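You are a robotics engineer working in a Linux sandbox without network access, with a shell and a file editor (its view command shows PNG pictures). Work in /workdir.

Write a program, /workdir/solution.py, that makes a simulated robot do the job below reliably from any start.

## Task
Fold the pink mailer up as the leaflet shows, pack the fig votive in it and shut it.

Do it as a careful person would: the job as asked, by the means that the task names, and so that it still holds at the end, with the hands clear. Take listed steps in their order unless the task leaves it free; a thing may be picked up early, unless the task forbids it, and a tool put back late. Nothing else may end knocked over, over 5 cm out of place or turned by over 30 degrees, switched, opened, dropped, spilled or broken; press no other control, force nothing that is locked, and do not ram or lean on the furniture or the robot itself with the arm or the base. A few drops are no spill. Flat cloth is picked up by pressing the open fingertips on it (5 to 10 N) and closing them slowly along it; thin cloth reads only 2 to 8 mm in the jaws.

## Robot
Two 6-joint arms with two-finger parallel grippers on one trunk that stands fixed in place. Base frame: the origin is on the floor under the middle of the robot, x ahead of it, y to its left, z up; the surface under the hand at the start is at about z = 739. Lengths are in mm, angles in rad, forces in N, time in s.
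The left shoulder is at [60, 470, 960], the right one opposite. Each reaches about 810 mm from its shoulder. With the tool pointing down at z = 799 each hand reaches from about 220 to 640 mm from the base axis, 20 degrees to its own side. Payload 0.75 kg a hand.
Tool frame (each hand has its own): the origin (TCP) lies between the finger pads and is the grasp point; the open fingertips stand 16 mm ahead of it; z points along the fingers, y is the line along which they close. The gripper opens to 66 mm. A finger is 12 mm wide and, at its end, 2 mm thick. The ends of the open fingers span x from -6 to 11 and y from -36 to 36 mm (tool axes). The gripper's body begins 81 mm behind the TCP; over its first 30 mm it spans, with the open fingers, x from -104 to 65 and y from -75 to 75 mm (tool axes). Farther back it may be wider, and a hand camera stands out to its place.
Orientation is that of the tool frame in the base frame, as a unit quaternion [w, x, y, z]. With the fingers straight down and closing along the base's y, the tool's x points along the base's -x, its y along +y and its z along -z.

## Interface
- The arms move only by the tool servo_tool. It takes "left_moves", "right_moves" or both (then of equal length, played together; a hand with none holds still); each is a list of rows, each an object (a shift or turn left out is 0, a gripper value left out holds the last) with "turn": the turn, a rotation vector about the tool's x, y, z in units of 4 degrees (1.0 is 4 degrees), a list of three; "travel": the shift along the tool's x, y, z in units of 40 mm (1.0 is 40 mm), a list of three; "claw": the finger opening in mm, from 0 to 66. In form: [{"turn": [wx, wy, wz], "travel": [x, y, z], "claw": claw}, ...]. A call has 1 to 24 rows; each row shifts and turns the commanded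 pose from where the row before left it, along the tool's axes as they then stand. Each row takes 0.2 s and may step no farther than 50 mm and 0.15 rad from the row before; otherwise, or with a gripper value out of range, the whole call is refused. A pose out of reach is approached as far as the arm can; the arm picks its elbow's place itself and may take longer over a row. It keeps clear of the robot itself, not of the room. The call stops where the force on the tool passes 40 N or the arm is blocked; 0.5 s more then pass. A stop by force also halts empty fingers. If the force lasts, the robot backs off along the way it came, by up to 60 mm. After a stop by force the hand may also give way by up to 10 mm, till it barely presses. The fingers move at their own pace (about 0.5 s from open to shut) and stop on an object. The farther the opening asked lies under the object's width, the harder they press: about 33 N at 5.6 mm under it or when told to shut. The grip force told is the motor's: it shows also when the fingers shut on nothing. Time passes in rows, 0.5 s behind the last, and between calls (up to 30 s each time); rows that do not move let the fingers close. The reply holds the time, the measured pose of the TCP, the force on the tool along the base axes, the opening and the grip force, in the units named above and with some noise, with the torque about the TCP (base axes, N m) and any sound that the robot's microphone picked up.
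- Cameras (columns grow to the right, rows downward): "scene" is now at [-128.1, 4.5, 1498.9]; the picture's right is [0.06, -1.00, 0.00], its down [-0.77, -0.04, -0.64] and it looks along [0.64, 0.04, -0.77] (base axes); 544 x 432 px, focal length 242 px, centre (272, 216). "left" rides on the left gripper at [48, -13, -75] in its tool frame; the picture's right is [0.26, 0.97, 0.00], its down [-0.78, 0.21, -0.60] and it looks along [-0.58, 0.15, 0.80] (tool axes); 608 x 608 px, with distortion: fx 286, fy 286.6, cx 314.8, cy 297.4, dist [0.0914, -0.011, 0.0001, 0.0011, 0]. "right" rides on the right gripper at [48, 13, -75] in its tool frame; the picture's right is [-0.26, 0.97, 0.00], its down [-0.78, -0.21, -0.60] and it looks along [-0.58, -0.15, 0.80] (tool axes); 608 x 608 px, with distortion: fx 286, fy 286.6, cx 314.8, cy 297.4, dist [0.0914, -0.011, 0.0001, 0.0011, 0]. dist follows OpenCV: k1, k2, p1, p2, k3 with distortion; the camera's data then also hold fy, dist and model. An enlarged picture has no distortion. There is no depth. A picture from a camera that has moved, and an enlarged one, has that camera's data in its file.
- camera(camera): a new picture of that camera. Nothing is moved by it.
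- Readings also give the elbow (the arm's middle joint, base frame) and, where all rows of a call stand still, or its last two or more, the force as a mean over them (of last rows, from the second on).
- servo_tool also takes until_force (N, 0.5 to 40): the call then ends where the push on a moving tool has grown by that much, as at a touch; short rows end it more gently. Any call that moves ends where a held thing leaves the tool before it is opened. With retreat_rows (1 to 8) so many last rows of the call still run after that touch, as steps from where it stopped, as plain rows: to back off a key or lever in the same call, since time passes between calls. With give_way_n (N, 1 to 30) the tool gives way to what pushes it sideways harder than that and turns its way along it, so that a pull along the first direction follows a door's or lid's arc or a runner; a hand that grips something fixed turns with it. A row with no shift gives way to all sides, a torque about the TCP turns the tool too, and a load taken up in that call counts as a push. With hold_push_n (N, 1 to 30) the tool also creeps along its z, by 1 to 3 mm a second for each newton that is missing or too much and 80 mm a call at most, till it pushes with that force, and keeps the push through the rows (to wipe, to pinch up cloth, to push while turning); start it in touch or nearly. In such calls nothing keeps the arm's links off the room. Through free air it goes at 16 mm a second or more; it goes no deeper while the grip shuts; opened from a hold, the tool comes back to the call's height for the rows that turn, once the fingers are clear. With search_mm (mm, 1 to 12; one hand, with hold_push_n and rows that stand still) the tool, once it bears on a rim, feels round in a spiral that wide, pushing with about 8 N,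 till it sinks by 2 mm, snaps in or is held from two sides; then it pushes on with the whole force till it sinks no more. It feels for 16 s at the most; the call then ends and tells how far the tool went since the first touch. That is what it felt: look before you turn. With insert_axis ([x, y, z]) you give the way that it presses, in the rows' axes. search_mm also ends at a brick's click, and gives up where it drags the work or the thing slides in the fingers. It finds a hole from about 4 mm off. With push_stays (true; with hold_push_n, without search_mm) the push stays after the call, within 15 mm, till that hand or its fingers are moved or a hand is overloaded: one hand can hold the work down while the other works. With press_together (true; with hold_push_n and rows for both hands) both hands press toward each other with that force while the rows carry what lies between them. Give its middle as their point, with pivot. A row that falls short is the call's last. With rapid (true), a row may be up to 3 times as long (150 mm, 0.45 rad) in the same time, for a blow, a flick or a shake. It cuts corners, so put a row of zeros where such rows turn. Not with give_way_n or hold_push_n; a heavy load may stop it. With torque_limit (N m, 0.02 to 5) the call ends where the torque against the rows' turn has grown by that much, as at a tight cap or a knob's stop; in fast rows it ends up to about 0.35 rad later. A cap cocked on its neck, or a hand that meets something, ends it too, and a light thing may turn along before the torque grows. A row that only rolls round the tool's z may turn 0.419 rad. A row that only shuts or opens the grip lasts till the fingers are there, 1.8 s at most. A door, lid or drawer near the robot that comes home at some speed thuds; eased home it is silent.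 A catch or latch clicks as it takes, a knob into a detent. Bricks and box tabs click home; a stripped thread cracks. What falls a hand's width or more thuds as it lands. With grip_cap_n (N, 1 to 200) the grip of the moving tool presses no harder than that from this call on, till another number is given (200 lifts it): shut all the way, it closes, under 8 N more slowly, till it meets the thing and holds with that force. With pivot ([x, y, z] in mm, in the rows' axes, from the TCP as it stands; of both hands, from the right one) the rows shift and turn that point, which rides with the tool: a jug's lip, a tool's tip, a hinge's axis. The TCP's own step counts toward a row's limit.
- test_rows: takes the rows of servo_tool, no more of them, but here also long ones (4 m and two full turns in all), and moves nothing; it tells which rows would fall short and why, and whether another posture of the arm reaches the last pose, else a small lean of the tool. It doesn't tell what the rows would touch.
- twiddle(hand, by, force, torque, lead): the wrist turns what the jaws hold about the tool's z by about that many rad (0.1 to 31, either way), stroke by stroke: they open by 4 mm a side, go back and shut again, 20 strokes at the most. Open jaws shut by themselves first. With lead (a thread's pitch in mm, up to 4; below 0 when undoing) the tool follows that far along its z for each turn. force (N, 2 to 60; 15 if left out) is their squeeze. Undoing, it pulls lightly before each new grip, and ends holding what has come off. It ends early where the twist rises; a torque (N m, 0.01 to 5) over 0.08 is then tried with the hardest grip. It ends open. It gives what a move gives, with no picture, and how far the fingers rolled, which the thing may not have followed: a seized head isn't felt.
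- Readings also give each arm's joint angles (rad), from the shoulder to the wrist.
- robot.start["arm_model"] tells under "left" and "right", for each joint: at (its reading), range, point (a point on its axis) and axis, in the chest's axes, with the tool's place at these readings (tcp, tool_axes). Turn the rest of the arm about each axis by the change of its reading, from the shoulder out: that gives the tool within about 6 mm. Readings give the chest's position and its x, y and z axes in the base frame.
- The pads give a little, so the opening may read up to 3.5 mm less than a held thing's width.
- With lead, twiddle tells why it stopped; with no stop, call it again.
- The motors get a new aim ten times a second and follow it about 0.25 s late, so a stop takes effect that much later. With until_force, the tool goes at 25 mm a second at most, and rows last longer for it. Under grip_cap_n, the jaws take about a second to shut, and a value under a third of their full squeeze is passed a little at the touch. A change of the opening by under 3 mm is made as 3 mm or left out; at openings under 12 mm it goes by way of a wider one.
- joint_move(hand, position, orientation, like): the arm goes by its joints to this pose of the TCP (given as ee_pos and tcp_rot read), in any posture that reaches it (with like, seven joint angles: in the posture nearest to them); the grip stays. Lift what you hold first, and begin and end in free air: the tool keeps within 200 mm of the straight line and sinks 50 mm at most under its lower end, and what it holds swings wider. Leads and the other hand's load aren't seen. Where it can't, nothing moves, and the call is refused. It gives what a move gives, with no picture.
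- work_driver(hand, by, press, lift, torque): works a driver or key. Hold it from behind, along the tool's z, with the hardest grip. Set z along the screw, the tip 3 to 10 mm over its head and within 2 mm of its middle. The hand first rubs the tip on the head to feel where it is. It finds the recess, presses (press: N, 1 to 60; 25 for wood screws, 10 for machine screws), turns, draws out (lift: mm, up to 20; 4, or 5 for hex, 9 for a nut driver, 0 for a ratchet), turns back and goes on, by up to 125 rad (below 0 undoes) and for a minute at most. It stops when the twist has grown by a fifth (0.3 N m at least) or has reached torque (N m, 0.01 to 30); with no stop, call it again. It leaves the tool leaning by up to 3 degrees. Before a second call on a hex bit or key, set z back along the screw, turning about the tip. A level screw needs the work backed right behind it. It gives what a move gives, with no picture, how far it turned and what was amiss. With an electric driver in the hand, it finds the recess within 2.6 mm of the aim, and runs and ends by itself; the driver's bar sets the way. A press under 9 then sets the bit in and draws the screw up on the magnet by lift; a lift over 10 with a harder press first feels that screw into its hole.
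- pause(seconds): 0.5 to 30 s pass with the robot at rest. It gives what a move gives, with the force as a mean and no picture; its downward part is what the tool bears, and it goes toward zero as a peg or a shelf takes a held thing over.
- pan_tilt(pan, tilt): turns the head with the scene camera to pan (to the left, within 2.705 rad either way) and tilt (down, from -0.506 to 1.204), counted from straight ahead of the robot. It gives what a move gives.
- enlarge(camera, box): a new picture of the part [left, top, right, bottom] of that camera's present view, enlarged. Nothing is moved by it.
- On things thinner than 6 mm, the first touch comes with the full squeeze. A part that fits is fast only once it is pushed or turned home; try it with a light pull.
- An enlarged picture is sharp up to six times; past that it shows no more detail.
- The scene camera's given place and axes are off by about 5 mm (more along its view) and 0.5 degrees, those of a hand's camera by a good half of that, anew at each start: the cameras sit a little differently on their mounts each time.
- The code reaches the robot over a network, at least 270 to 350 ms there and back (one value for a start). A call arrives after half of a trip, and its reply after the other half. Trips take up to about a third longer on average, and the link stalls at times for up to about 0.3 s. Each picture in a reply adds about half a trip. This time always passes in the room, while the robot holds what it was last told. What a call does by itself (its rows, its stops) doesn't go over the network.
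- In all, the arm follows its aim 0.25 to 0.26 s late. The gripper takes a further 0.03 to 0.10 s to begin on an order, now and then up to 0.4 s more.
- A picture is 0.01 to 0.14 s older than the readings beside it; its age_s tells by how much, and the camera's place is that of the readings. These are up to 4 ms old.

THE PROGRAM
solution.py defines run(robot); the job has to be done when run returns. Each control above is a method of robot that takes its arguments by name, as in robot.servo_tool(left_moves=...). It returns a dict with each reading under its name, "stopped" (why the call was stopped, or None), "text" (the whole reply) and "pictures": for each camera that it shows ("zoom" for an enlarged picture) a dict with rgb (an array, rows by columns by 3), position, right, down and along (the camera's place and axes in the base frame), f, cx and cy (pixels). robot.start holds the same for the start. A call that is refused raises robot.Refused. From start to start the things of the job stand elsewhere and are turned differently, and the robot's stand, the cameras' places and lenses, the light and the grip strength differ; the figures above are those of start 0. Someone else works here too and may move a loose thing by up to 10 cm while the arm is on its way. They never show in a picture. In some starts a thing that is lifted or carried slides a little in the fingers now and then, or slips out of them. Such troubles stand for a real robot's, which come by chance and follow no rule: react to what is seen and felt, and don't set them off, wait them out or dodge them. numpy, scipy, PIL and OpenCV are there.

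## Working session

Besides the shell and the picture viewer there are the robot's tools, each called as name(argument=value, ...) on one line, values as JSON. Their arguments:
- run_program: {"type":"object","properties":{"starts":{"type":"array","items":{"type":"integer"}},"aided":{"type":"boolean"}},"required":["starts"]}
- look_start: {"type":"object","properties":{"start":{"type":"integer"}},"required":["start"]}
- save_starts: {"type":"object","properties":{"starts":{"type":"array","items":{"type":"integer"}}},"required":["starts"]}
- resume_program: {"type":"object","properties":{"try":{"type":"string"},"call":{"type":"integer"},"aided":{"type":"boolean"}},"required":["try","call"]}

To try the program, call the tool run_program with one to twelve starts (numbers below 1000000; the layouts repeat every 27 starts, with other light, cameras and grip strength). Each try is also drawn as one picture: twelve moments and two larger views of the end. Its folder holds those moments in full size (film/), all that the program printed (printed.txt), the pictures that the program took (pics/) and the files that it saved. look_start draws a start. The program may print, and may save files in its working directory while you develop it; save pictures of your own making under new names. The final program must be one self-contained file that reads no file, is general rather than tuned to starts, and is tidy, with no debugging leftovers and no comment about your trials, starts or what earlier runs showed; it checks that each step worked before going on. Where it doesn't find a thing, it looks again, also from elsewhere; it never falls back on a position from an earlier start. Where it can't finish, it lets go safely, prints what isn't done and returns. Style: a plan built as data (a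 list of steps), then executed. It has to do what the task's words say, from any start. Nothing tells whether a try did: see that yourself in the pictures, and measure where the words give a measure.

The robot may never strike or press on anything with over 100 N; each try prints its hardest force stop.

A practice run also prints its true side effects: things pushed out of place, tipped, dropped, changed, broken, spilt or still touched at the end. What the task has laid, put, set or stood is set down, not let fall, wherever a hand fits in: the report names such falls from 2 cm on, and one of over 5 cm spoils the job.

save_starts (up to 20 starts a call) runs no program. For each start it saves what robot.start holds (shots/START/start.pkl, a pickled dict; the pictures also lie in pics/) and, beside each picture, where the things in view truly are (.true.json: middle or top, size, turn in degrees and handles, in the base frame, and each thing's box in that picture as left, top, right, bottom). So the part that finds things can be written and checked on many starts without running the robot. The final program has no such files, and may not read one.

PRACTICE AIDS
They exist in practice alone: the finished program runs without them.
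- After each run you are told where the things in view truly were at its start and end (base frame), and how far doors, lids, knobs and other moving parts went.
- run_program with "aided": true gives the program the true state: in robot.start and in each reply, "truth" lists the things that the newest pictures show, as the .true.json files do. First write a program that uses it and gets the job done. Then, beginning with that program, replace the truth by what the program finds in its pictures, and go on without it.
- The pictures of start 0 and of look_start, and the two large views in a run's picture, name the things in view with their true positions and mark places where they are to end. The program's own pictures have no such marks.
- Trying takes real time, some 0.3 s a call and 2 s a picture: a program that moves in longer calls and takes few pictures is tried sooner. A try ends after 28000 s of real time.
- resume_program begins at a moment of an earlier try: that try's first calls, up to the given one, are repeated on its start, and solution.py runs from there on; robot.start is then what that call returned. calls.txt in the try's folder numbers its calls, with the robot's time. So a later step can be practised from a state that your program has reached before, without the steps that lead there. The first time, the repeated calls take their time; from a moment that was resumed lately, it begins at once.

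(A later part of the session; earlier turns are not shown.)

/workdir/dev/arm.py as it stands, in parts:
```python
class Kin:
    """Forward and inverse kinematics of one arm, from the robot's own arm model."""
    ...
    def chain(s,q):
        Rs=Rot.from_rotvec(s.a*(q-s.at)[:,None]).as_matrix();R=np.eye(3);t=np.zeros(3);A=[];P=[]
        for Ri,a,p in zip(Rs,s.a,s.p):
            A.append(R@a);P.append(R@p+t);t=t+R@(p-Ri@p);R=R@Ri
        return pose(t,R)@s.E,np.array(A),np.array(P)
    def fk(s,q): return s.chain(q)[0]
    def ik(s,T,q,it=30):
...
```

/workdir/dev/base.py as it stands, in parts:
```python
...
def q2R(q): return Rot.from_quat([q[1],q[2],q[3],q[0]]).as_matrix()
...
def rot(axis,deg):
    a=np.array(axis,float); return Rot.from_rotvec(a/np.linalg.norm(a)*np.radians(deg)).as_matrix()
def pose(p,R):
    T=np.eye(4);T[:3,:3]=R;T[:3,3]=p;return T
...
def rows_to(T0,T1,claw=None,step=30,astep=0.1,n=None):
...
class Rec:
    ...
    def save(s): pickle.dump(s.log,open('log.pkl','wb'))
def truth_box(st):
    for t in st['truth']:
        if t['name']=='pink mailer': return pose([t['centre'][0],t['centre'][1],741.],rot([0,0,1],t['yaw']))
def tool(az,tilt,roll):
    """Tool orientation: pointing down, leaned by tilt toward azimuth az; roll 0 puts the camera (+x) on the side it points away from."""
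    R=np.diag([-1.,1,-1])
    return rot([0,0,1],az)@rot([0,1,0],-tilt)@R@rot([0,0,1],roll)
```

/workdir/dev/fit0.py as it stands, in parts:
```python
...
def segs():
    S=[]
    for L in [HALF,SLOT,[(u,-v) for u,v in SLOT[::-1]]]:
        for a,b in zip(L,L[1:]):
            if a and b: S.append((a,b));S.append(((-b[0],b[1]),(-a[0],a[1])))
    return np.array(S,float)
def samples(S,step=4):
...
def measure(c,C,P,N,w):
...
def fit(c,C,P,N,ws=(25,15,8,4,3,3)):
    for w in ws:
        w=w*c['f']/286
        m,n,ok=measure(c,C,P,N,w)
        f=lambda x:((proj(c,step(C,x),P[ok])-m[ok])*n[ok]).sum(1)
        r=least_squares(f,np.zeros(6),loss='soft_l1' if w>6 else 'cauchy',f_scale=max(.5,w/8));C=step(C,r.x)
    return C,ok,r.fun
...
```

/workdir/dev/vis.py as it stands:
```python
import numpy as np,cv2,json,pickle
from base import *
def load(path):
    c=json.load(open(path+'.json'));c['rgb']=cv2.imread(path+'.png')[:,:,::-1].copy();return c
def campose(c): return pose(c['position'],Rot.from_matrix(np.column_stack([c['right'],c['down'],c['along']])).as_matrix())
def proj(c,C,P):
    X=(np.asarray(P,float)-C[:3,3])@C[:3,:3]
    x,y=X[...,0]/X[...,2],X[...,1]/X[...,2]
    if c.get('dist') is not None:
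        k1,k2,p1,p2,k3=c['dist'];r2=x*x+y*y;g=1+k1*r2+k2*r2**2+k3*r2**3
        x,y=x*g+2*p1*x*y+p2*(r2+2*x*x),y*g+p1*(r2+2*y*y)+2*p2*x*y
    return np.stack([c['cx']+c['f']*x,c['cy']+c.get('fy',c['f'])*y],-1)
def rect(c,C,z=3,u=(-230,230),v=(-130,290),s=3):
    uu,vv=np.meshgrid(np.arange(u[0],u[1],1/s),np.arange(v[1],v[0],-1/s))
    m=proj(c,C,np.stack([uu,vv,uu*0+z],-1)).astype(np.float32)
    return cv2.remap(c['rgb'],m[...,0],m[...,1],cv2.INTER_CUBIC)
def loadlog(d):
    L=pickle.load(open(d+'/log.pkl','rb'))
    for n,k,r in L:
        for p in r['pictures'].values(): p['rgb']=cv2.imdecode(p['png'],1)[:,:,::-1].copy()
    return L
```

run_program(starts=[0], aided=true)

```text
start 0: the program ran to its end; ended at 122 s after 77 calls; force stops 0; side effects: none; picture: runs/008_start0/film.png
truly, at the start (base frame, mm): pink mailer middle [392.0, 53.0, 742.0], turned -45.0 degrees; fig votive middle [608.0, -151.0, 768.0], turned 139.0 degrees; pink mailer inside top [395.0, 56.0, 744.0], turned -45.0 degrees; pink mailer left back ear middle [375.0, 191.0, 743.0], turned to -0.0 degrees (shut 90.0, open 0.0); pink mailer left lid wing middle [444.0, 244.0, 743.0], turned to 0.0 degrees (shut 90.0, open 0.0); pink mailer left outer wall middle [309.0, 137.0, 742.0], turned to -0.0 degrees (shut 90.0, open 0.0); pink mailer left wall top middle [286.0, 160.0, 742.0], turned to -0.0 degrees (shut 90.0, open 0.0); pink mailer back wall middle [453.0, 114.0, 743.0], turned to 0.2 degrees (shut 90.0, open 0.0); pink mailer left inner wall middle [263.0, 183.0, 742.0], turned to -0.0 degrees (shut 90.0, open 0.0); grey silicone mat middle [482.0, 125.0, 741.0], turned -135.0 degrees; pink mailer lid middle [513.0, 174.0, 743.0], turned to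 0.1 degrees (shut 90.0, open 0.0); pink mailer right front ear middle [410.0, -84.0, 742.0], turned to 0.0 degrees (shut 90.0, open 0.0); pink mailer front wall middle [332.0, -7.0, 742.0], turned to 0.0 degrees (shut 90.0, open 0.0); pink mailer left front ear middle [255.0, 71.0, 742.0], turned to 0.0 degrees (shut 90.0, open 0.0); pink mailer tuck flap middle [570.0, 231.0, 744.0], turned to -0.0 degrees (shut 90.0, open 0.0); pink mailer right outer wall middle [476.0, -30.0, 742.0], turned to -0.0 degrees (shut 90.0, open 0.0)
truly, at the end (base frame, mm): pink mailer middle [392.0, 53.0, 742.0], turned -45.0 degrees; fig votive middle [608.0, -151.0, 768.0], turned 139.0 degrees; pink mailer inside top [395.0, 56.0, 744.0], turned -45.0 degrees; rose votive middle [538.0, -203.0, 767.0], turned 126.0 degrees; pink mailer left back ear middle [375.0, 191.0, 743.0], turned to -0.0 degrees (shut 90.0, open 0.0); pink mailer back wall middle [453.0, 114.0, 743.0], turned to 0.2 degrees (shut 90.0, open 0.0); pink mailer right inner wall middle [522.0, -76.0, 742.0], turned to -0.0 degrees (shut 90.0, open 0.0); grey silicone mat middle [482.0, 125.0, 741.0], turned -135.0 degrees; pink mailer right wall top middle [499.0, -54.0, 742.0], turned to -0.0 degrees (shut 90.0, open 0.0); pink mailer left lid wing middle [444.0, 244.0, 743.0], turned to 0.0 degrees (shut 90.0, open 0.0); pink mailer lid middle [513.0, 174.0, 743.0], turned to 0.1 degrees (shut 90.0, open 0.0); pink mailer right outer wall middle [476.0, -30.0, 742.0], turned to -0.0 degrees (shut 90.0, open 0.0); pink mailer right front ear middle [410.0, -84.0, 742.0], turned to 0.0 degrees (shut 90.0, open 0.0); votive board middle [609.0, -145.0, 746.0], turned 131.0 degrees; pink mailer left outer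 wall middle [309.0, 137.0, 742.0], turned to -0.0 degrees (shut 90.0, open 0.0); pink mailer left wall top middle [286.0, 160.0, 742.0], turned to -0.0 degrees (shut 90.0, open 0.0)
truly, parts that move: pink mailer left back ear turns from 90 (shut) to 0 (open) degrees: -0 at the start, -0 to -0 on the way, -0 at the end; pink mailer left lid wing turns from 90 (shut) to 0 (open) degrees: 0 at the start, 0 to 0 on the way, 0 at the end; pink mailer left outer wall turns from 90 (shut) to 0 (open) degrees: -0 at the start, -0 to -0 on the way, -0 at the end; pink mailer left wall top turns from 90 (shut) to 0 (open) degrees: -0 at the start, -0 to -0 on the way, -0 at the end; pink mailer back wall turns from 90 (shut) to 0 (open) degrees: 0.2 at the start, 0.2 to 0.2 on the way, 0.2 at the end; pink mailer left inner wall turns from 90 (shut) to 0 (open) degrees: -0 at the start, -0 to -0 on the way, -0 at the end; pink mailer lid turns from 90 (shut) to 0 (open) degrees: 0.1 at the start, 0.1 to 0.1 on the way, 0.1 at the end; pink mailer right front ear turns from 90 (shut) to 0 (open) degrees: 0 at the start, 0 to 0 on the way, 0 at the end
```

```bash
cd /workdir/dev; cat base.py arm.py > armlib.py; cat > an3.py <<'E'
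from armlib import *
import sys,glob
np.set_printoptions(linewidth=200,suppress=True)
L=pickle.load(open(sorted(glob.glob('../runs/*/log.pkl'))[-1],'rb'))
for h in ['left','right']:
    K=Kin(L[0][2],h);rows=[]
    for n,k,r in L[1:]:
        if 'cmd' not in r: continue
        qm=np.array(r[h+'_joint angles'])[Kin.J];qc=K.ik(r['cmd'][h],qm)[0]
        qt=K.ik(pose(r[h+'_ee_pos'],q2R(r[h+'_tcp_rot'])),qm)[0]
        rows.append((n,r['t'],qc,qt,qm))
    for i,(n,t,qc,qt,qm) in enumerate(rows[:30 if h=='left' else 12]):
        print(n[:5],t,'dcmd',((qc-rows[i-1][2])*1000).round(),'dq',((qt-rows[i-1][3])*1000).round(1),'err',((qt-qc)*1000).round(1))
    e=np.array([r[3]-r[2] for r in rows])*1000;print(h,'min',e.min(0).round(1),'max',e.max(0).round(1),'joint-vs-pose',(np.array([r[3]-r[4] for r in rows])*1000).std(0).round(2))
E
python3 an3.py
```

```text
servo 5.7 dcmd [ 80.  38.  80. 240. 203. -68.] dq [ 76.6   2.7  75.2 238.4 192.6 -61.6] err [ -2.  -13.   -6.3  -1.6   0.8   1.4]
pause 7.0 dcmd [ 0.  0. -0. -0.  0.  0.] dq [ 0.5  0.9  2.  -0.7 -0.9 -1.6] err [ -1.5 -12.1  -4.3  -2.3  -0.1  -0.3]
pause 8.8 dcmd [0. 0. 0. 0. 0. 0.] dq [ 0.6  0.9 -0.4 -1.1  1.4  1.3] err [ -1.  -11.2  -4.7  -3.4   1.3   1. ]
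pause 12.6 dcmd [-0.  0. -0.  0.  0. -0.] dq [ 0.6  0.9 -0.4 -1.1  1.4  1.3] err [ -0.4 -10.4  -5.1  -4.5   2.7   2.3]
pause 21.4 dcmd [-0.  0. -0.  0.  0. -0.] dq [ 0.4  1.4  1.5  1.6 -0.4 -0.7] err [-0.  -8.9 -3.6 -2.8  2.3  1.6]
servo 22.7 dcmd [ -8.  38.   6. -64.  43. 156.] dq [ -0.7  31.2   7.1 -64.7  32.9 154.3] err [  7.2 -16.2  -2.8  -3.3  -8.2  -0.6]
servo 24.1 dcmd [  28.  -21.  -38.  -37.    2. -140.] dq [  20.5    1.8  -30.6  -36.3   11.6 -135.5] err [-0.7  6.8  4.5 -2.2  0.9  3.5]
servo 25.1 dcmd [-37. -22. -16. -19.  25.  63.] dq [-32.   -5.5 -14.5 -15.8  21.2  51.6] err [ 4.6 23.3  6.3  0.9 -2.7 -7.4]
servo 26.1 dcmd [-1.  5. -3.  3.  7.  1.] dq [-2.1 -0.8 -0.5 -2.8  0.9  6.7] err [ 3.1 17.   8.5 -4.7 -9.  -1.5]
servo 27.1 dcmd [ -9.  -5.   2. -20.  -4.  -3.] dq [ -8.6  -1.6  -0.9 -15.1   2.   -1.2] err [ 3.7 20.   5.4  0.4 -2.8  0.4]
servo 28.1 dcmd [ 32.  13.  21. -78. -16.  94.] dq [ 26.    0.   11.1 -75.7  -9.1  87.6] err [-2.8  7.1 -4.9  3.1  3.6 -6. ]
servo 29.3 dcmd [-38.  45.  40.  47.  16. -19.] dq [-30.6  21.6  40.9  38.    5.3  -9.1] err [  4.4 -16.7  -4.3  -5.8  -7.    3.7]
servo 30.5 dcmd [ 15.  20.  18.  26.   7. -24.] dq [  9.6  20.3  21.8  24.7   2.8 -18.5] err [ -0.6 -16.   -0.6  -7.3 -11.3   9.4]
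servo 31.8 dcmd [  39.  -77.   24.   52.   84. -142.] dq [  40.4  -38.7   22.4   50.3   82.5 -138.6] err [  0.4  22.6  -1.9  -8.6 -12.3  12.8]
servo 33.4 dcmd [-40. -26. -70. 209. -60.  39.] dq [-34.8 -27.1 -58.2 207.5 -45.9  27.3] err [ 5.3 21.6 10.1 -9.8  1.3  0.7]
pause 34.7 dcmd [ 0.  0. -0. -0.  0.  0.] dq [-1.1 -0.5 -0.9  4.  -1.8  0.9] err [ 4.3 21.2  9.2 -5.8 -0.4  1.6]
pause 38.5 dcmd [-0.  0. -0.  0.  0. -0.] dq [-1.4 -2.6 -2.3 -1.   0.4  2.1] err [ 2.9 18.6  6.9 -6.7 -0.1  3.7]
servo 39.9 dcmd [  95.   79.   38. -264.    6.   82.] dq [  89.4   42.9   28.3 -255.5    3.3   77.6] err [ -2.7 -17.8  -2.8   2.2  -3.   -0.7]
servo 40.9 dcmd [  3. -19.  55. -79. -40.  56.] dq [  4.6   0.1  48.6 -82.3 -30.8  51.5] err [-0.8  0.8 -8.8 -0.9  5.8 -5.2]
servo 42.5 dcmd [   0.   11.  -38.  -13. -131. -153.] dq [   1.1   -0.   -25.5  -14.7 -131.4 -146. ] err [  0.3 -10.5   3.6  -2.2   5.5   2. ]
servo 43.9 dcmd [ -0.  35.  40.   0. 203. -35.] dq [ -0.   31.7  29.5   2.5 190.1 -33.8] err [  0.3 -13.7  -7.4   0.2  -7.2   2.7]
servo 44.9 dcmd [-2. -3. -0.  8.  1. -5.] dq [ 0.6 -0.1  4.4 -0.7  4.1 -0.8] err [  2.6 -10.9  -3.1  -8.7  -4.4   6.6]
servo 46.1 dcmd [ -80.  -84.    0.  119.  -20. -129.] dq [ -78.2  -57.7    4.7  116.9  -18.4 -129.3] err [  4.9  15.4   1.7 -10.5  -3.    6.2]
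servo 47.3 dcmd [ -38.  -21.    0. -127.   23.  -35.] dq [ -37.1  -19.4    1.6 -117.4   20.1  -29.1] err [ 6.2 17.4  3.3 -0.9 -6.1 12. ]
servo 48.3 dcmd [  1.  -1.  -0.  14. -15.  28.] dq [-3.2 -3.  -1.8  8.1 -2.6 12.4] err [ 1.9 15.2  1.6 -6.6  6.4 -4. ]
servo 49.3 dcmd [ 25.  35.   0.  51.   5. -76.] dq [ 16.8   3.7  -0.8  50.9  -3.7 -70.1] err [ -6.6 -16.1   0.8  -6.4  -1.8   1.7]
servo 50.3 dcmd [-1. -3. -6.  2. -5. -0.] dq [ 1.5  2.4 -0.7  3.  -2.8 -4. ] err [ -4.6 -10.6   5.8  -5.5  -0.1  -2.3]
pause 51.6 dcmd [0. 0. 0. 0. 0. 0.] dq [-0.4 -0.6  0.4  1.  -1.7 -0.9] err [ -5.  -11.2   6.2  -4.5  -1.7  -3.2]
pause 55.4 dcmd [ 0.  0. -0. -0.  0. -0.] dq [-0.   0.6 -1.8  0.1  1.  -2.2] err [ -5.  -10.6   4.4  -4.4  -0.7  -5.4]
servo 56.4 dcmd [ 1.  1.  5. -0.  8. 11.] dq [ 2.2  0.4  0.  -0.4  6.8 10.2] err [ -3.9 -11.6  -0.9  -4.7  -2.2  -6.4]
left min [ -7.3 -17.8 -15.7 -10.5 -12.3 -15.9] max [ 8.6 27.2 10.6 14.5 12.7 12.8] joint-vs-pose [0.84 0.72 0.81 1.44 1.1  1.82]
servo 5.7 dcmd [ 80.  38.  80. 240. 203. -68.] dq [ 80.7  -0.1  65.2 238.3 206.5 -71.6] err [  1.1 -12.7  -7.6   4.4   7.3  -9.1]
pause 7.0 dcmd [-0.  0. -0.  0.  0. -0.] dq [ 0.4  1.  -0.2 -1.8  1.   3.3] err [  1.4 -11.7  -7.8   2.6   8.2  -5.8]
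pause 8.8 dcmd [-0.  0. -0.  0.  0. -0.] dq [ 0.3  0.4  1.3 -0.  -1.6  0.2] err [  1.8 -11.4  -6.6   2.6   6.6  -5.5]
pause 12.6 dcmd [ 0. -0.  0. -0. -0.  0.] dq [-1.4  1.   1.5  3.  -1.5 -3.3] err [  0.4 -10.3  -5.1   5.6   5.1  -8.8]
pause 21.4 dcmd [-0.  0. -0.  0.  0. -0.] dq [-0.3  2.8 -0.   0.   1.7 -0.3] err [ 0.1 -7.5 -5.1  5.6  6.8 -9.1]
servo 22.7 dcmd [ -8.  38.   6. -64.  43. 156.] dq [ -3.7  32.8   4.8 -65.   33.  161.9] err [  4.2 -13.1  -6.6   4.9  -3.6  -3.7]
servo 24.1 dcmd [  28.  -21.  -38.  -37.    2. -140.] dq [  22.6    1.8  -18.1  -36.5    3.1 -131.7] err [-1.5  9.8 13.3  5.8 -3.   4.1]
servo 25.1 dcmd [-37. -22. -16. -19.  25.  63.] dq [-33.9  -1.7 -15.  -15.   18.   45.4] err [  2.   30.   14.5   9.8  -9.7 -13. ]
servo 26.1 dcmd [-1.  5. -3.  3.  7.  1.] dq [-1.6 -0.5 -4.6 -1.5  7.1  7.3] err [ 0.9 24.  12.6  5.4 -9.9 -6.5]
servo 27.1 dcmd [ -9.  -5.   2. -20.  -4.  -3.] dq [ -8.4  -1.   -2.  -17.1   1.9  -0.9] err [ 1.7 27.5  8.4  8.5 -3.7 -4.2]
servo 28.1 dcmd [ 32.  13.  21. -78. -16.  94.] dq [ 26.1   0.3  -0.5 -73.8  -7.1  83.9] err [ -4.6  14.9 -13.5  13.1   4.7 -14.4]
servo 29.3 dcmd [-38.  45.  40.  47.  16. -19.] dq [-32.3  17.   43.6  40.3   6.1 -12.9] err [  0.9 -13.5 -10.3   6.6  -5.1  -8.4]
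right min [ -6.8 -20.9 -16.4  -6.5 -13.7 -16.6] max [ 4.9 32.5 15.4 18.3 16.3  6.1] joint-vs-pose [0.72 0.7  1.1  1.21 1.15 1.62]
```

```bash
cd /workdir/dev; cat > an4.py <<'E'
from armlib import *
import sys,glob
np.set_printoptions(linewidth=200,suppress=True)
L=pickle.load(open('../runs/008_start0/log.pkl','rb'))
for h in ['left','right']:
    K=Kin(L[0][2],h);E=[];Tq=[];DQ=[];prev=None;kind=[]
    for n,k,r in L[1:]:
        if 'cmd' not in r: continue
        qm=np.array(r[h+'_joint angles'])[Kin.J];qc=K.ik(r['cmd'][h],qm)[0]
        qt=K.ik(pose(r[h+'_ee_pos'],q2R(r[h+'_tcp_rot'])),qm)[0]
        T,A,P=K.chain(qt);J=np.hstack([np.cross(A,T[:3,3]-P)/1000,A])
        Tq.append(J@np.r_[r[h+'_wrist_force'],r[h+'_torque']]);E.append(qt-qc);DQ.append(qt-(qt if prev is None else prev));prev=qt;kind.append(n)
    E=np.array(E);Tq=np.array(Tq);DQ=np.array(DQ);kind=np.array(kind)
    for j in range(6):
        a=np.polyfit(E[:,j],Tq[:,j],1);res=Tq[:,j]-np.polyval(a,E[:,j])
        up=DQ[:,j]>0.012;dn=DQ[:,j]<-0.012
        print(h,j,'kp',a.round(2),'res mrad %.1f'%(res.std()/a[0]*1000),'| lag up %.1f+-%.1f down %.1f+-%.1f'%(E[up,j].mean()*1e3,E[up,j].std()*1e3,E[dn,j].mean()*1e3,E[dn,j].std()*1e3))
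E
python3 an4.py
python3 - <<'E'
import pickle,numpy as np,cv2
ims=[]
for h in ['left','right']:
    acc=[]
    for s in range(27):
        c=pickle.load(open(f'/workdir/shots/{s}/start.pkl','rb'))['pictures'][h]
        if s<4: print(h,s,c['f'],c['fy'],c['cx'],c['cy'],np.round(c['dist'],3),c['rgb'].shape)
        acc.append(c['rgb'].mean(2)<60)
    ims.append(np.mean(acc,0)*255)
cv2.imwrite('/workdir/pics/a.png',np.hstack(ims))
E
```

```text
left 0 kp [28.29 -0.02] res mrad 9.1 | lag up -2.8+-2.5 down 4.7+-1.0
left 1 kp [44.99  0.2 ] res mrad 13.2 | lag up -15.3+-2.3 down 20.8+-3.4
left 2 kp [151.85   0.23] res mrad 6.0 | lag up -6.7+-4.2 down 4.7+-2.8
left 3 kp [0.96 0.01] res mrad 102.5 | lag up -6.6+-2.2 down 1.1+-4.8
left 4 kp [23.73 -0.04] res mrad 30.2 | lag up -5.4+-3.5 down 6.5+-5.2
left 5 kp [ 0.88 -0.  ] res mrad 36.8 | lag up -3.8+-4.4 down 3.5+-4.7
right 0 kp [28.96  0.04] res mrad 11.2 | lag up -3.9+-1.8 down 1.3+-1.3
right 1 kp [50.35  0.15] res mrad 18.0 | lag up -14.0+-2.2 down 26.9+-3.1
right 2 kp [182.7    0.09] res mrad 6.2 | lag up -7.1+-4.1 down 10.6+-3.7
right 3 kp [ 5.75 -0.03] res mrad 21.1 | lag up 0.6+-5.3 down 8.8+-4.0
right 4 kp [45.45  0.02] res mrad 21.9 | lag up -3.7+-4.5 down 4.6+-4.5
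right 5 kp [0.98 0.  ] res mrad 38.8 | lag up -7.8+-5.4 down -0.3+-4.5
left 0 286.0 286.6 314.8 297.4 [ 0.091 -0.011  0.     0.001  0.   ] (608, 608, 3)
left 1 286.0 286.6 314.8 297.4 [ 0.091 -0.011  0.     0.001  0.   ] (608, 608, 3)
left 2 286.0 286.6 314.8 297.4 [ 0.091 -0.011  0.     0.001  0.   ] (608, 608, 3)
left 3 286.0 286.6 314.8 297.4 [ 0.091 -0.011  0.     0.001  0.   ] (608, 608, 3)
right 0 286.0 286.6 314.8 297.4 [ 0.091 -0.011  0.     0.001  0.   ] (608, 608, 3)
right 1 286.0 286.6 314.8 297.4 [ 0.091 -0.011  0.     0.001  0.   ] (608, 608, 3)
right 2 286.0 286.6 314.8 297.4 [ 0.091 -0.011  0.     0.001  0.   ] (608, 608, 3)
right 3 286.0 286.6 314.8 297.4 [ 0.091 -0.011  0.     0.001  0.   ] (608, 608, 3)[ WARN:0@0.433] global loadsave.cpp:1063 imwrite_ Unsupported depth image for selected encoder is fallbacked to CV_8U.
```

View /workdir/pics/a.png

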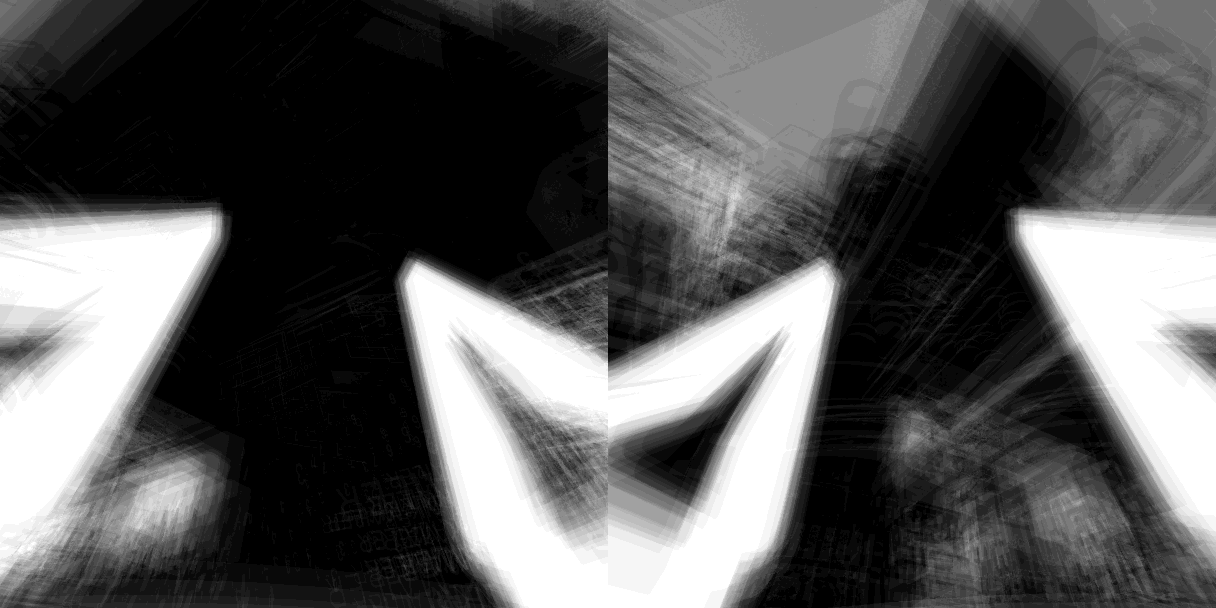

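```bash
cd /workdir/dev; cat > fing.py <<'E'
from vis import *
from scipy.optimize import least_squares
from scipy.ndimage import map_coordinates,gaussian_filter
np.set_printoptions(linewidth=200,suppress=True)
D=[];M={}
for h in ['left','right']:
    ms=[]
    for s in range(27):
        st=pickle.load(open(f'/workdir/shots/{s}/start.pkl','rb'));c=st['pictures'][h]
        m=np.linalg.inv(pose(st[h+'_ee_pos'],q2R(st[h+'_tcp_rot'])))@campose(c);ms.append(m)
        D.append((h,s,c,st[h+'_finger_gap'],m))
    ms=np.array(ms);print(h,ms[:,:3,3].mean(0).round(2),ms[:,:3,3].std(0).round(2),ms[:,:3,:3].mean(0).round(4).tolist(),ms[:,:3,:3].std(0).max())
    M[h]=pose(ms[:,:3,3].mean(0),Rot.from_matrix(ms[:,:3,:3]).mean().as_matrix())
c=D[0][2]
def back(px,C,z):
    r=least_squares(lambda x:proj(c,C,np.r_[x,z])-px,[0,0]);return r.x.round(1)
for px in [(222,210),(221,241),(411,260),(400,281)]: print(px,back(px,M['left'],16))
for px in [(403,210),(404,241),(216,260),(227,281)]: print(px,back(px,M['right'],16))
# edge lines: slope
def line(xt,yt,sx,sy,sg,g): 
    t=np.linspace(1.5,30,20);return np.stack([xt+sx*t,sg*(g/2+yt+sy*t),16-t],1)
def model(p,g):
    P=[];N=[]
    for sg in (-1,1):
        P.append(line(p[0],p[1],p[2],p[3],sg,g));N.append([[1,sg*.5,0.4]]*20)     # outer +x edge
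        P.append(line(p[4],p[5],p[6],p[7],sg,g));N.append([[-1,-sg,0.4]]*20)    # inner -x edge
        x=np.linspace(p[4]+1,p[0]-1,10);P.append(np.stack([x,x*0+sg*(g/2+p[5]),x*0+16],1));N.append([[0,-sg,1]]*10)
    return np.vstack(P),np.vstack(N).astype(float)
def meas(c,C,P,N,w):
    lum=gaussian_filter(c['rgb'].astype(np.float32).mean(2),0.6)
    p=proj(c,C,P);t=np.gradient(p,axis=0)
    for i in (19,39,49,69,89): t[i]=t[i-1];t[i+1]=t[i+2]
    n=np.stack([t[:,1],-t[:,0]],1);n/=np.linalg.norm(n,axis=1,keepdims=True);n*=np.sign(((proj(c,C,P+N)-p)*n).sum(1))[:,None]
    s=np.arange(-w-1,w+1.01,.5);q=p[:,None]+s[None,:,None]*n[:,None];a=map_coordinates(lum,[q[...,1]-.5,q[...,0]-.5],order=1)
    g=a[:,4:]-a[:,:-4];g=g*(a[:,:-4]<90);k=np.clip(g.argmax(1),1,g.shape[1]-2);i=np.arange(len(k));g0,g1,g2=g[i,k-1],g[i,k],g[i,k+1]
    off=s[2:-2][k]+np.clip(.25*(g0-g2)/np.minimum(g0-2*g1+g2,-1e-6),-.5,.5)
    return p+n*off[:,None],n,g1>25
def st(C,x): return pose(x[:3],np.eye(3))@C@pose([0,0,0],Rot.from_rotvec(np.radians(x[3:])).as_matrix())
p=np.array([7.5,2,0.42,0.36,-2,0,-0.42,0.05]);X=np.zeros((len(D),6))
for w in [20,12,6,4,3]:
    O=[]
    for i,(h,s,c,g,m) in enumerate(D):
        P,N=model(p,g);mm,n,ok=meas(c,st(M[h],X[i]),P,N,w);O.append((mm,n,ok))
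        X[i]=least_squares(lambda x:np.r_[((proj(c,st(M[h],x),P)-mm)*n).sum(1)*ok,x[:3]/2,x[3:]/.15],X[i],loss='cauchy',f_scale=max(.5,w/6)).x
    for it in range(1):
        def f(z):
            return np.concatenate([((proj(c,st(M[h],X[i]+z[8:14]*0),model(z[:8],g)[0])-O[i][0])*O[i][1]).sum(1)*O[i][2] for i,(h,s,c,g,m) in enumerate(D)]+[(z[:8]-p)*[.3,.3,3,30,.3,.3,3,30]])
        X[:,:3]-=X[:,:3].mean(0)*[1,0,0]
        r=least_squares(f,np.r_[p,np.zeros(6)],loss='cauchy',f_scale=max(.5,w/6));p=r.x[:8]
    print(w,p.round(3),np.median(abs(r.fun[r.fun!=0])).round(2),X[:27].mean(0).round(2),X[27:].mean(0).round(2),X.std(0).round(2))
print(X[0].round(2),X[27].round(2))
E
python3 fing.py
```

```text
left [ 48.16 -12.83 -74.36] [0.87 0.59 0.45] [[0.2564, -0.7758, -0.5765], [0.9666, 0.2057, 0.1531], [-0.0002, -0.5965, 0.8026]] 0.0015284875460700705
right [ 48.22  12.71 -73.84] [0.38 0.4  0.21] [[-0.2562, -0.7756, -0.5769], [0.9666, -0.2056, -0.1529], [-0.0, -0.5968, 0.8024]] 0.0013582181234600198
(222, 210) [  9.  -32.8]
(221, 241) [ -1.9 -32.5]
(411, 260) [ 8.  33.2]
(400, 281) [-1.2 33.3]
(403, 210) [ 9.6 31.2]
(404, 241) [-1.2 30.8]
(216, 260) [  8.5 -34. ]
(227, 281) [ -0.6 -34.1]
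20 [  6.52  -19.234   0.265   2.381  -3.636  -1.044  -0.393   0.125] 1.31 [ 1.67 -0.48  6.94 -4.08 -0.74 -0.71] [-1.67 -2.15  2.46 -0.54  1.43  0.27] [5.25 5.72 5.58 4.95 3.53 1.1 ]
12 [ 13.262 -11.139  -0.247   1.819  -0.739  -1.063  -0.396   0.12 ] 0.23 [-0.77 -0.22  2.81 -0.08  0.03  0.18] [ 0.77 -0.16  2.18 -0.66  0.34 -0.05] [2.89 1.87 3.26 1.52 0.91 0.46]
6 [ 1.644 25.858  0.609 -0.847 -0.095 -1.131 -0.414  0.126] 0.21 [-0.38  0.23  2.82  0.01 -0.18  0.48] [ 0.38 -0.16  1.78 -0.02  0.19 -0.43] [2.19 1.68 2.93 0.13 0.37 0.53]
4 [ 1.45  28.004  0.663 -1.009  0.533 -1.122 -0.414  0.124] 0.15 [-0.24 -0.09  2.63  0.24  0.04  0.36] [ 0.24 -0.03  1.35  0.48  0.02 -0.36] [2.21 1.74 3.02 0.73 0.17 0.47]
3 [-0.039 32.324  0.762 -1.301  0.473 -1.104 -0.409  0.121] 0.16 [-0.21 -0.07  2.68  0.2   0.02  0.33] [ 0.21 -0.1   1.39  0.49  0.05 -0.38] [2.23 1.72 3.08 0.85 0.18 0.5 ]
[ 1.97 -2.95  0.86  0.01 -0.02  0.32] [-0.31 -4.88  2.72  0.95  0.01 -0.46]
```

```bash
cd /workdir/dev; python3 - <<'E'
s=open('fing.py').read()
a=s.index('p=np.array([7.5')
s=s[:a]+'''
p=np.array([8.7,2,0.42,0.36,-1.3,0,-0.41,0.08]);X=np.zeros((len(D),6));free=[0,2,4,5,6,7]
def mk(z):
    q=p.copy();q[free]=z;return q
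for w in [20,12,6,4,3,3]:
    O=[]
    for i,(h,s,c,g,m) in enumerate(D):
        P,N=model(p,g);mm,n,ok=meas(c,st(M[h],X[i]),P,N,w);O.append((mm,n,ok))
        X[i,:3]=least_squares(lambda x:np.r_[((proj(c,st(M[h],np.r_[x,0,0,0]),P)-mm)*n).sum(1)*ok,x[:3]/2],X[i,:3],loss='cauchy',f_scale=max(.5,w/6)).x
    mu=np.median(X,0);X0=X-mu*[1,0,1,0,0,0]
    def f(z): return np.concatenate([((proj(c,st(M[h],X0[i]),model(mk(z),g)[0])-O[i][0])*O[i][1]).sum(1)*O[i][2] for i,(h,s,c,g,m) in enumerate(D)])
    r=least_squares(f,p[free],loss='cauchy',f_scale=max(.5,w/6));p=mk(r.x);X=X0
    print(w,p.round(3),np.median(abs(r.fun[r.fun!=0])).round(2),X[:27,:3].mean(0).round(2),X[27:,:3].mean(0).round(2),X[:,:3].std(0).round(2))
print(X[0].round(2),X[27].round(2),M)
print(X[:27,:3].round(1).T)
'''
open('fing.py','w').write(s)
E
python3 fing.py | tail -22
```

```text
(411, 260) [ 8.  33.2]
(400, 281) [-1.2 33.3]
(403, 210) [ 9.6 31.2]
(404, 241) [-1.2 30.8]
(216, 260) [  8.5 -34. ]
(227, 281) [ -0.6 -34.1]
20 [ 8.435  2.     0.24   0.36  -1.223 -0.346 -0.353  0.096] 0.53 [-0.33 -0.33  1.15] [ 0.33  0.34 -1.2 ] [2.05 1.72 2.84]
12 [ 8.559  2.     0.225  0.36  -1.083 -0.373 -0.351  0.095] 0.19 [-0.34 -0.33  0.73] [ 0.39  0.39 -0.28] [2.15 1.79 2.96]
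6 [ 8.498  2.     0.225  0.36  -1.125 -0.341 -0.342  0.091] 0.18 [-0.36 -0.32  0.59] [ 0.4   0.38 -0.33] [2.16 1.79 2.97]
4 [ 8.48   2.     0.225  0.36  -1.14  -0.327 -0.341  0.09 ] 0.18 [-0.36 -0.32  0.53] [ 0.4   0.38 -0.35] [2.16 1.79 2.97]
3 [ 8.478  2.     0.225  0.36  -1.151 -0.32  -0.341  0.09 ] 0.18 [-0.35 -0.32  0.51] [ 0.41  0.38 -0.35] [2.16 1.79 2.97]
3 [ 8.481  2.     0.226  0.36  -1.145 -0.321 -0.342  0.09 ] 0.18 [-0.35 -0.32  0.52] [ 0.41  0.39 -0.34] [2.16 1.79 2.97]
[ 1.54 -3.25 -1.49  0.    0.    0.  ] [ 0.43 -4.37  1.22  0.    0.    0.  ] {'left': array([[  0.25640146,  -0.77579243,  -0.57654523,  48.16284219],
       [  0.96657036,   0.20569763,   0.15306932, -12.831055  ],
       [ -0.00015603,  -0.59651873,   0.80259914, -74.35551134],
       [  0.        ,   0.        ,   0.        ,   1.        ]]), 'right': array([[ -0.2562476 ,  -0.77560888,  -0.5768605 ,  48.2248377 ],
       [  0.96661118,  -0.20562354,  -0.15291106,  12.70535188],
       [ -0.00001692,  -0.5967829 ,   0.80240275, -73.83873638],
       [  0.        ,   0.        ,   0.        ,   1.        ]])}
[[ 1.5 -1.4  1.7 -3.2 -0.3 -0.6 -1.3 -0.   0.9 -4.8  2.1  5.9 -4.4  1.4  1.8 -2.4 -1.7  1.7  0.8 -1.7  0.8  1.  -2.2  0.5 -1.4 -0.3 -4. ]
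 [-3.2  0.4 -0.4  1.4  2.7 -1.1 -0.8  1.9  0.8 -1.5 -2.  -1.8  0.5 -2.  -2.1  1.8 -1.3  1.6 -3.  -0.1 -0.7 -0.4  0.7 -1.  -1.   2.4 -0.6]
 [-1.5 -2.9 -2.1  6.1  0.8  2.6  2.1 -0.6 -1.7  5.3 -4.4 -4.   0.3  3.  -5.7 -1.6  1.5  0.8 -0.3  1.6  1.8  1.6  4.  -2.5  3.3  2.1  4.2]]
```

```bash
cd /workdir/dev; cat > e4.py <<'E'
def run(robot):
    r=Rec(robot)
    try: go(r)
    finally: r.save()
def go(r):
    B=truth_box(r.start);rng=np.random.default_rng(0)
    K={h:Kin(r.start,h) for h in ['left','right']}
    cmd={h:r.T(h) for h in K}
    def to(h,T):
        rows=rows_to(cmd[h],T,step=45,astep=0.14)+[{'travel':[0,0,0]}]*3
        for i in range(0,len(rows),24): r.servo_tool(**{h+'_moves':rows[i:i+24]})
        cmd[h]=T
    to('right',pose([350,-250,1000],np.diag([-1.,1,-1])))
    for h,az0 in [('left',0),('right',105)]:
        n=0;q=np.array(r.last[h+'_joint angles'])[Kin.J]
        while n<34:
            p=[rng.uniform(-170,60),rng.uniform(-80,160),rng.uniform(70,170)] if h=='left' else [rng.uniform(-60,170),rng.uniform(-100,60),rng.uniform(70,170)]
            T=B@pose(p,rot([0,0,1],az0)@rot([1,0,0],rng.uniform(-25,25))@tool(0,rng.uniform(-10,35),rng.uniform(-130,130)))
            c=np.linalg.inv(B)@T@pose([48,0,-75],np.eye(3));d=c[:3,:3]@[-.58,0,.8];hit=c[:3,3]-d*c[2,3]/d[2]
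            if d[2]>-0.6 or abs(hit[0])>130 or not -70<hit[1]<150: continue
            ok=True;q1=q;C=cmd[h]
            for t in np.linspace(0,1,8)[1:]:
                X=pose(C[:3,3]+(T[:3,3]-C[:3,3])*t,C[:3,:3]@Rot.from_rotvec(Rot.from_matrix(C[:3,:3].T@T[:3,:3]).as_rotvec()*t).as_matrix())
                q1,e=K[h].ik(X,q1)
                if e>0.1 or q1[4]<0.3 or q1[1]>1.15 or abs(q1[5])>2.9: ok=False;break
            if not ok: continue
            q=q1;to(h,T);r.camera(camera=h);n+=1
        if h=='left': to(h,B@pose([-200,0,250],tool(0,0,0)))
E
cat base.py arm.py e4.py > ../solution.py
```

```text
(no output)
```

run_program(starts=[0], aided=true)

```text
start 0: the program ran to its end; ended at 261 s after 140 calls; force stops 0; side effects: none; picture: runs/009_start0/film.png
truly, at the start (base frame, mm): pink mailer middle [392.0, 53.0, 742.0], turned -45.0 degrees; fig votive middle [608.0, -151.0, 768.0], turned 139.0 degrees; pink mailer inside top [395.0, 56.0, 744.0], turned -45.0 degrees; pink mailer left back ear middle [375.0, 191.0, 743.0], turned to -0.0 degrees (shut 90.0, open 0.0); pink mailer left lid wing middle [444.0, 244.0, 743.0], turned to 0.0 degrees (shut 90.0, open 0.0); pink mailer left outer wall middle [309.0, 137.0, 742.0], turned to -0.0 degrees (shut 90.0, open 0.0); pink mailer left wall top middle [286.0, 160.0, 742.0], turned to -0.0 degrees (shut 90.0, open 0.0); pink mailer back wall middle [453.0, 114.0, 743.0], turned to 0.2 degrees (shut 90.0, open 0.0); pink mailer left inner wall middle [263.0, 183.0, 742.0], turned to -0.0 degrees (shut 90.0, open 0.0); grey silicone mat middle [482.0, 125.0, 741.0], turned -135.0 degrees; pink mailer lid middle [513.0, 174.0, 743.0], turned to 0.1 degrees (shut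 90.0, open 0.0); pink mailer right front ear middle [410.0, -84.0, 742.0], turned to 0.0 degrees (shut 90.0, open 0.0); pink mailer front wall middle [332.0, -7.0, 742.0], turned to 0.0 degrees (shut 90.0, open 0.0); pink mailer left front ear middle [255.0, 71.0, 742.0], turned to 0.0 degrees (shut 90.0, open 0.0); pink mailer tuck flap middle [570.0, 231.0, 744.0], turned to -0.0 degrees (shut 90.0, open 0.0); pink mailer right outer wall middle [476.0, -30.0, 742.0], turned to -0.0 degrees (shut 90.0, open 0.0)
truly, at the end (base frame, mm): pink mailer middle [392.0, 53.0, 742.0], turned -45.0 degrees; pink mailer inside top [395.0, 56.0, 744.0], turned -45.0 degrees; pink mailer right outer wall middle [476.0, -30.0, 742.0], turned to -0.0 degrees (shut 90.0, open 0.0); pink mailer right wall top middle [499.0, -54.0, 742.0], turned to -0.0 degrees (shut 90.0, open 0.0); pink mailer right front ear middle [410.0, -84.0, 742.0], turned to 0.0 degrees (shut 90.0, open 0.0); pink mailer right back ear middle [530.0, 35.0, 743.0], turned to -0.0 degrees (shut 90.0, open 0.0); pink mailer right inner wall middle [522.0, -76.0, 742.0], turned to -0.0 degrees (shut 90.0, open 0.0); pink mailer front wall middle [332.0, -7.0, 742.0], turned to 0.0 degrees (shut 90.0, open 0.0); pink mailer back wall middle [453.0, 114.0, 743.0], turned to 0.2 degrees (shut 90.0, open 0.0); grey silicone mat middle [482.0, 125.0, 741.0], turned -135.0 degrees; pink mailer right lid wing middle [583.0, 104.0, 743.0], turned to 0.0 degrees (shut 90.0, open 0.0); pink mailer lid middle [513.0, 174.0, 743.0], turned to 0.1 degrees (shut 90.0, open 0.0); pink mailer left outer wall middle [309.0, 137.0, 742.0], turned to -0.0 degrees (shut 90.0, open 0.0); pink mailer left front ear middle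 [255.0, 71.0, 742.0], turned to 0.0 degrees (shut 90.0, open 0.0); pink mailer left back ear middle [375.0, 191.0, 743.0], turned to -0.0 degrees (shut 90.0, open 0.0); rose votive middle [538.0, -203.0, 767.0], turned 126.0 degrees
truly, parts that move: pink mailer left back ear turns from 90 (shut) to 0 (open) degrees: -0 at the start, -0 to -0 on the way, -0 at the end; pink mailer left lid wing turns from 90 (shut) to 0 (open) degrees: 0 at the start, 0 to 0 on the way, 0 at the end; pink mailer left outer wall turns from 90 (shut) to 0 (open) degrees: -0 at the start, -0 to -0 on the way, -0 at the end; pink mailer left wall top turns from 90 (shut) to 0 (open) degrees: -0 at the start, -0 to -0 on the way, -0 at the end; pink mailer back wall turns from 90 (shut) to 0 (open) degrees: 0.2 at the start, 0.2 to 0.2 on the way, 0.2 at the end; pink mailer left inner wall turns from 90 (shut) to 0 (open) degrees: -0 at the start, -0 to -0 on the way, -0 at the end; pink mailer lid turns from 90 (shut) to 0 (open) degrees: 0.1 at the start, 0.1 to 0.1 on the way, 0.1 at the end; pink mailer right front ear turns from 90 (shut) to 0 (open) degrees: 0 at the start, 0 to 0 on the way, 0 at the end
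```

```bash
cd /workdir/dev; cat > cal1.py <<'E'
from fit0 import *
from armlib import Kin
import sys,glob
np.set_printoptions(linewidth=200,suppress=True)
L=loadlog('../runs/009_start0');B=truth_box(L[0][2]);P,N,I=samples(segs());P[:,2]=2.3+P[:,1]*0.0065
last={};V={'left':[],'right':[]};qp={}
for n,k,r in L:
    prev=dict(last);last.update(r)
    if n=='servo_tool' and len(list(k.values())[0])>3: qprev=prev
    if n=='camera':
        h=k['camera'];c=r['pictures'][h];C0=np.linalg.inv(B)@campose(c);C,ok,res=fit(c,C0,P,N,(35,25,15,8,4,3,3))
        m,nn,ok=measure(c,C,P,N,3);q=np.array(last[h+'_joint angles'])
        T=pose(last[h+'_ee_pos'],q2R(last[h+'_tcp_rot']))
        if ok.sum()<70 or np.median(abs(res))>0.7: print('skip',h,ok.sum(),np.median(abs(res)));continue
        c={k:v for k,v in c.items() if k not in('rgb','pk','lum','png')}
        V[h].append(dict(c=c,C=C,P=P[ok],m=m[ok],n=nn[ok],q=q[Kin.J],T=T,C0=campose(c),dq=(q-qprev[h+'_joint angles'])[Kin.J]))
pickle.dump((V,B,L[0][2]),open('calviews.pkl','wb'))
for h in V:
    m=np.array([np.linalg.inv(v['T'])@v['C0'] for v in V[h]]);print(h,len(m),m[:,:3,3].mean(0),m[:,:3,3].std(0))
    K=Kin(L[0][2],h);d=np.array([(np.linalg.inv(K.fk(v['q']))@v['T'])[:3,3] for v in V[h]]);print(d.mean(0),d.std(0))
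    d=np.array([K.fk(v['q'])[:3,3]-v['T'][:3,3] for v in V[h]]);print(d.mean(0),d.std(0))
    d=np.array([(np.linalg.inv(K.fk(v['q']))@v['C0'])[:3,3] for v in V[h]]);print(d.mean(0),d.std(0))
E
python3 cal1.py
```

```text
skip right 260 0.7166995914426478
left 34 [ 48.09144495 -12.60510261 -74.43559575] [0.57157723 0.43907315 0.23357555]
[ 0.0442143  -0.13262798  0.09727852] [0.48015459 0.28813147 0.33221036]
[0.18361892 0.28448154 0.07796157] [0.33534092 0.32918434 0.33376724]
[ 48.11366112 -12.72856635 -74.35394038] [0.50996398 0.43498057 0.41120916]
right 33 [ 48.45523735  12.79461492 -74.01979928] [0.258178   0.33708512 0.23195973]
[ 0.18146032  0.09592381 -0.00906446] [0.42120161 0.42995104 0.37815038]
[0.30264136 0.28666739 0.12777805] [0.34527825 0.27009208 0.40646497]
[ 48.6230023   12.91343633 -74.03385466] [0.37616131 0.64551237 0.33648002]
```

```bash
cd /workdir/dev; cat > cal2.py <<'E'
from fit0 import *
from armlib import Kin
np.set_printoptions(linewidth=200,suppress=True)
V,B,st=pickle.load(open('calviews.pkl','rb'))
def grav(A,P,T):
    ms=[(0.8,(P[1]+P[2])/2,1),(0.8,(P[2]+P[3])/2,2),(0.4,(P[3]+P[4])/2,3),(0.12,(P[4]+P[5])/2,4),(0.6,(T@[-20,0,-100,1])[:3],5)]
    return np.array([sum(np.cross((c-P[j])/1000,[0,0,-9.81*m])@A[j] for m,c,k in ms if k>=j) for j in range(6)])
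for h in V:
    K=Kin(st,h);rows=[]
    for v in V[h]:
        T,A,P=K.chain(v['q']);g=grav(A,P,T);C=B@v['C'];C0=v['C0']
        # twist error about a point 120 mm ahead of the camera
        o=(C0@[0,0,130,1])[:3]
        y=np.r_[(C@[0,0,130,1])[:3]-o,100*Rot.from_matrix(C[:3,:3]@C0[:3,:3].T).as_rotvec()]
        def rotcol(a,p): return np.radians(1)*np.r_[np.cross(a,o-p),100*a]
        J=np.array([rotcol(a,p) for a,p in zip(A,P)]).T
        tr=lambda R:np.vstack([R,np.zeros((3,3))])
        F={'off':(J,3),'mount':(np.hstack([tr(T[:3,:3])*3,np.array([rotcol(a,C0[:3,3]) for a in T[:3,:3].T]).T*.3]),1),
           'base':(np.hstack([tr(np.eye(3))*3,np.array([rotcol(a,P[1]) for a in np.eye(3)]).T*.5]),1),
           'grav':(J*g*[0,.1,.2,1,1,1],1),'sign':(J*np.tanh(g/0.03),.3),'dir':(J*np.tanh(v['dq']/0.02),.3),
           'sin':(np.hstack([J*np.sin(v['q']),J*np.cos(v['q'])]),.5),'lin':(J*(v['q']-K.at),1)}
        F['link']=(np.hstack([np.vstack([np.array([P[i+1]-P[i]]).T/200,np.zeros((3,1))]) for i in (1,2,4)]),2)
        F['axes']=(np.array([rotcol(np.cross(A[i],A[i+1]),P[i+1]) for i in (0,2,3,4)]).T,1)
        rows.append((y,F))
    for mode in ['off mount','off mount base','off mount base grav','off mount base sign','off mount base dir','off mount base sin','off mount base lin','off mount base link','off mount base axes','off mount base grav sign dir','off mount base grav sign dir sin link axes']:
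        X=np.array([np.hstack([F[m][0]*F[m][1] for m in mode.split()]) for y,F in rows]);Y=np.array([y for y,F in rows]);n=X.shape[2]
        def sol(i): a=X[i].reshape(-1,n);return np.linalg.solve(a.T@a+.5*np.eye(n),a.T@Y[i].ravel())
        e=np.array([Y[i]-X[i]@sol(np.arange(len(Y))!=i) for i in range(len(Y))]);x=sol(np.arange(len(Y)))
        print(h,mode,np.sqrt((e**2).mean(0)).round(2),'|',x[:6].round(2)*3,x[18:].round(1) if len(mode)<30 else '')
E
python3 cal2.py
```

```text
left off mount [1.39 1.53 0.75 0.66 0.86 0.4 ] | [-0.54  0.39 -0.69  0.06  2.4  -2.85] []
left off mount base [1.01 0.94 0.76 0.59 0.57 0.26] | [ 0.09  0.57  0.21 -0.    2.07 -2.28] []
left off mount base grav [1.   0.89 0.76 0.61 0.55 0.27] | [ 0.06  0.63 -0.21  0.    1.89 -2.31] [ 0.  -0.2  0.9  0.1  0.6  0.4]
left off mount base sign [1.02 0.93 0.76 0.57 0.58 0.28] | [ 0.12  0.6   0.18 -0.    2.04 -2.25] [0.  0.  0.  0.1 0.3 0.3]
left off mount base dir [1.03 0.88 0.71 0.59 0.54 0.3 ] | [ 0.06  0.57  0.15  0.03  1.95 -2.31] [-0.2 -0.2 -0.2  0.  -0.1 -0. ]
left off mount base sin [0.88 0.71 0.67 0.57 0.51 0.32] | [ 0.12  0.12  0.66  0.21  1.62 -2.28] [-1.1 -1.2 -1.1  0.2  0.  -0.1  1.   0.4  0.9 -0.4  0.8 -0.1]
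left off mount base lin [0.87 0.74 0.73 0.57 0.52 0.33] | [ 0.18  0.24  0.06 -0.    1.68 -2.25] [-0.8 -0.6 -0.4  0.1 -0.3 -0. ]
left off mount base link [0.91 0.76 0.72 0.56 0.53 0.26] | [ 0.09 -0.06  0.27  0.    2.01 -2.28] [-0.9 -1.3 -0.3]
left off mount base axes [1.01 0.98 0.79 0.6  0.57 0.27] | [ 0.12  0.51  0.21 -0.12  2.1  -2.22] [-0.1  0.2  0.1  0.1]
left off mount base grav sign dir [1.06 0.85 0.72 0.6  0.53 0.3 ] | [ 0.06  0.51 -0.27  0.06  1.86 -2.34] [ 0.  -0.   0.7 -0.2  0.4  0.1  0.   0.  -0.   0.1  0.1  0.2 -0.2 -0.2 -0.1 -0.1 -0.  -0.1]
left off mount base grav sign dir sin link axes [0.99 0.74 0.64 0.57 0.51 0.33] | [ 0.18  0.66  0.33  0.24  1.71 -2.25] 
right off mount [1.32 1.31 1.2  0.75 0.69 0.38] | [-1.32  0.12 -0.6   3.45  1.44 -1.2 ] []
right off mount base [1.2  1.26 1.24 0.76 0.49 0.3 ] | [-0.93  0.54 -0.24  3.27  1.17 -0.84] []
right off mount base grav [1.2  1.29 1.26 0.76 0.5  0.3 ] | [-0.96  0.45 -0.48  3.27  1.14 -0.84] [ 0.  -0.   0.4 -0.2  0.1  0.2]
right off mount base sign [1.18 1.25 1.24 0.75 0.55 0.31] | [-0.93  0.42 -0.27  3.27  1.2  -0.81] [ 0.   0.  -0.  -0.3 -0.1  0.1]
right off mount base dir [1.18 1.23 1.26 0.73 0.56 0.33] | [-0.93  0.24 -0.39  3.24  1.17 -0.78] [-0.1 -0.   0.   0.5  0.  -0. ]
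right off mount base sin [1.06 1.25 1.19 0.79 0.47 0.34] | [-0.99  0.24  0.24  3.33  1.17 -0.78] [-0.6 -1.1 -1.2  0.3 -0.5 -0.1  1.1 -0.   0.2 -0.2  0.1 -0. ]
right off mount base lin [1.03 1.29 1.24 0.76 0.47 0.35] | [-0.93  0.06 -0.45  3.27  0.93 -0.84] [-0.7 -0.3 -0.3  0.2 -0.2 -0. ]
right off mount base link [1.06 1.25 1.21 0.76 0.45 0.3 ] | [-0.93 -0.12 -0.18  3.27  1.11 -0.81] [-0.7 -1.4 -0.1]
right off mount base axes [1.22 1.33 1.23 0.72 0.45 0.42] | [-0.87  0.54 -0.24  2.85  1.2  -0.75] [-0.1  0.1 -0.1 -0.5]
right off mount base grav sign dir [1.16 1.27 1.27 0.74 0.57 0.34] | [-0.96  0.21 -0.66  3.24  1.14 -0.78] [ 0.  -0.   0.5  1.   0.1  0.1  0.   0.  -0.  -0.5 -0.   0.1 -0.1 -0.   0.1  0.5  0.  -0. ]
right off mount base grav sign dir sin link axes [1.06 1.32 1.22 0.71 0.48 0.52] | [-0.93  0.63 -0.12  3.    1.26 -0.6 ] 
```

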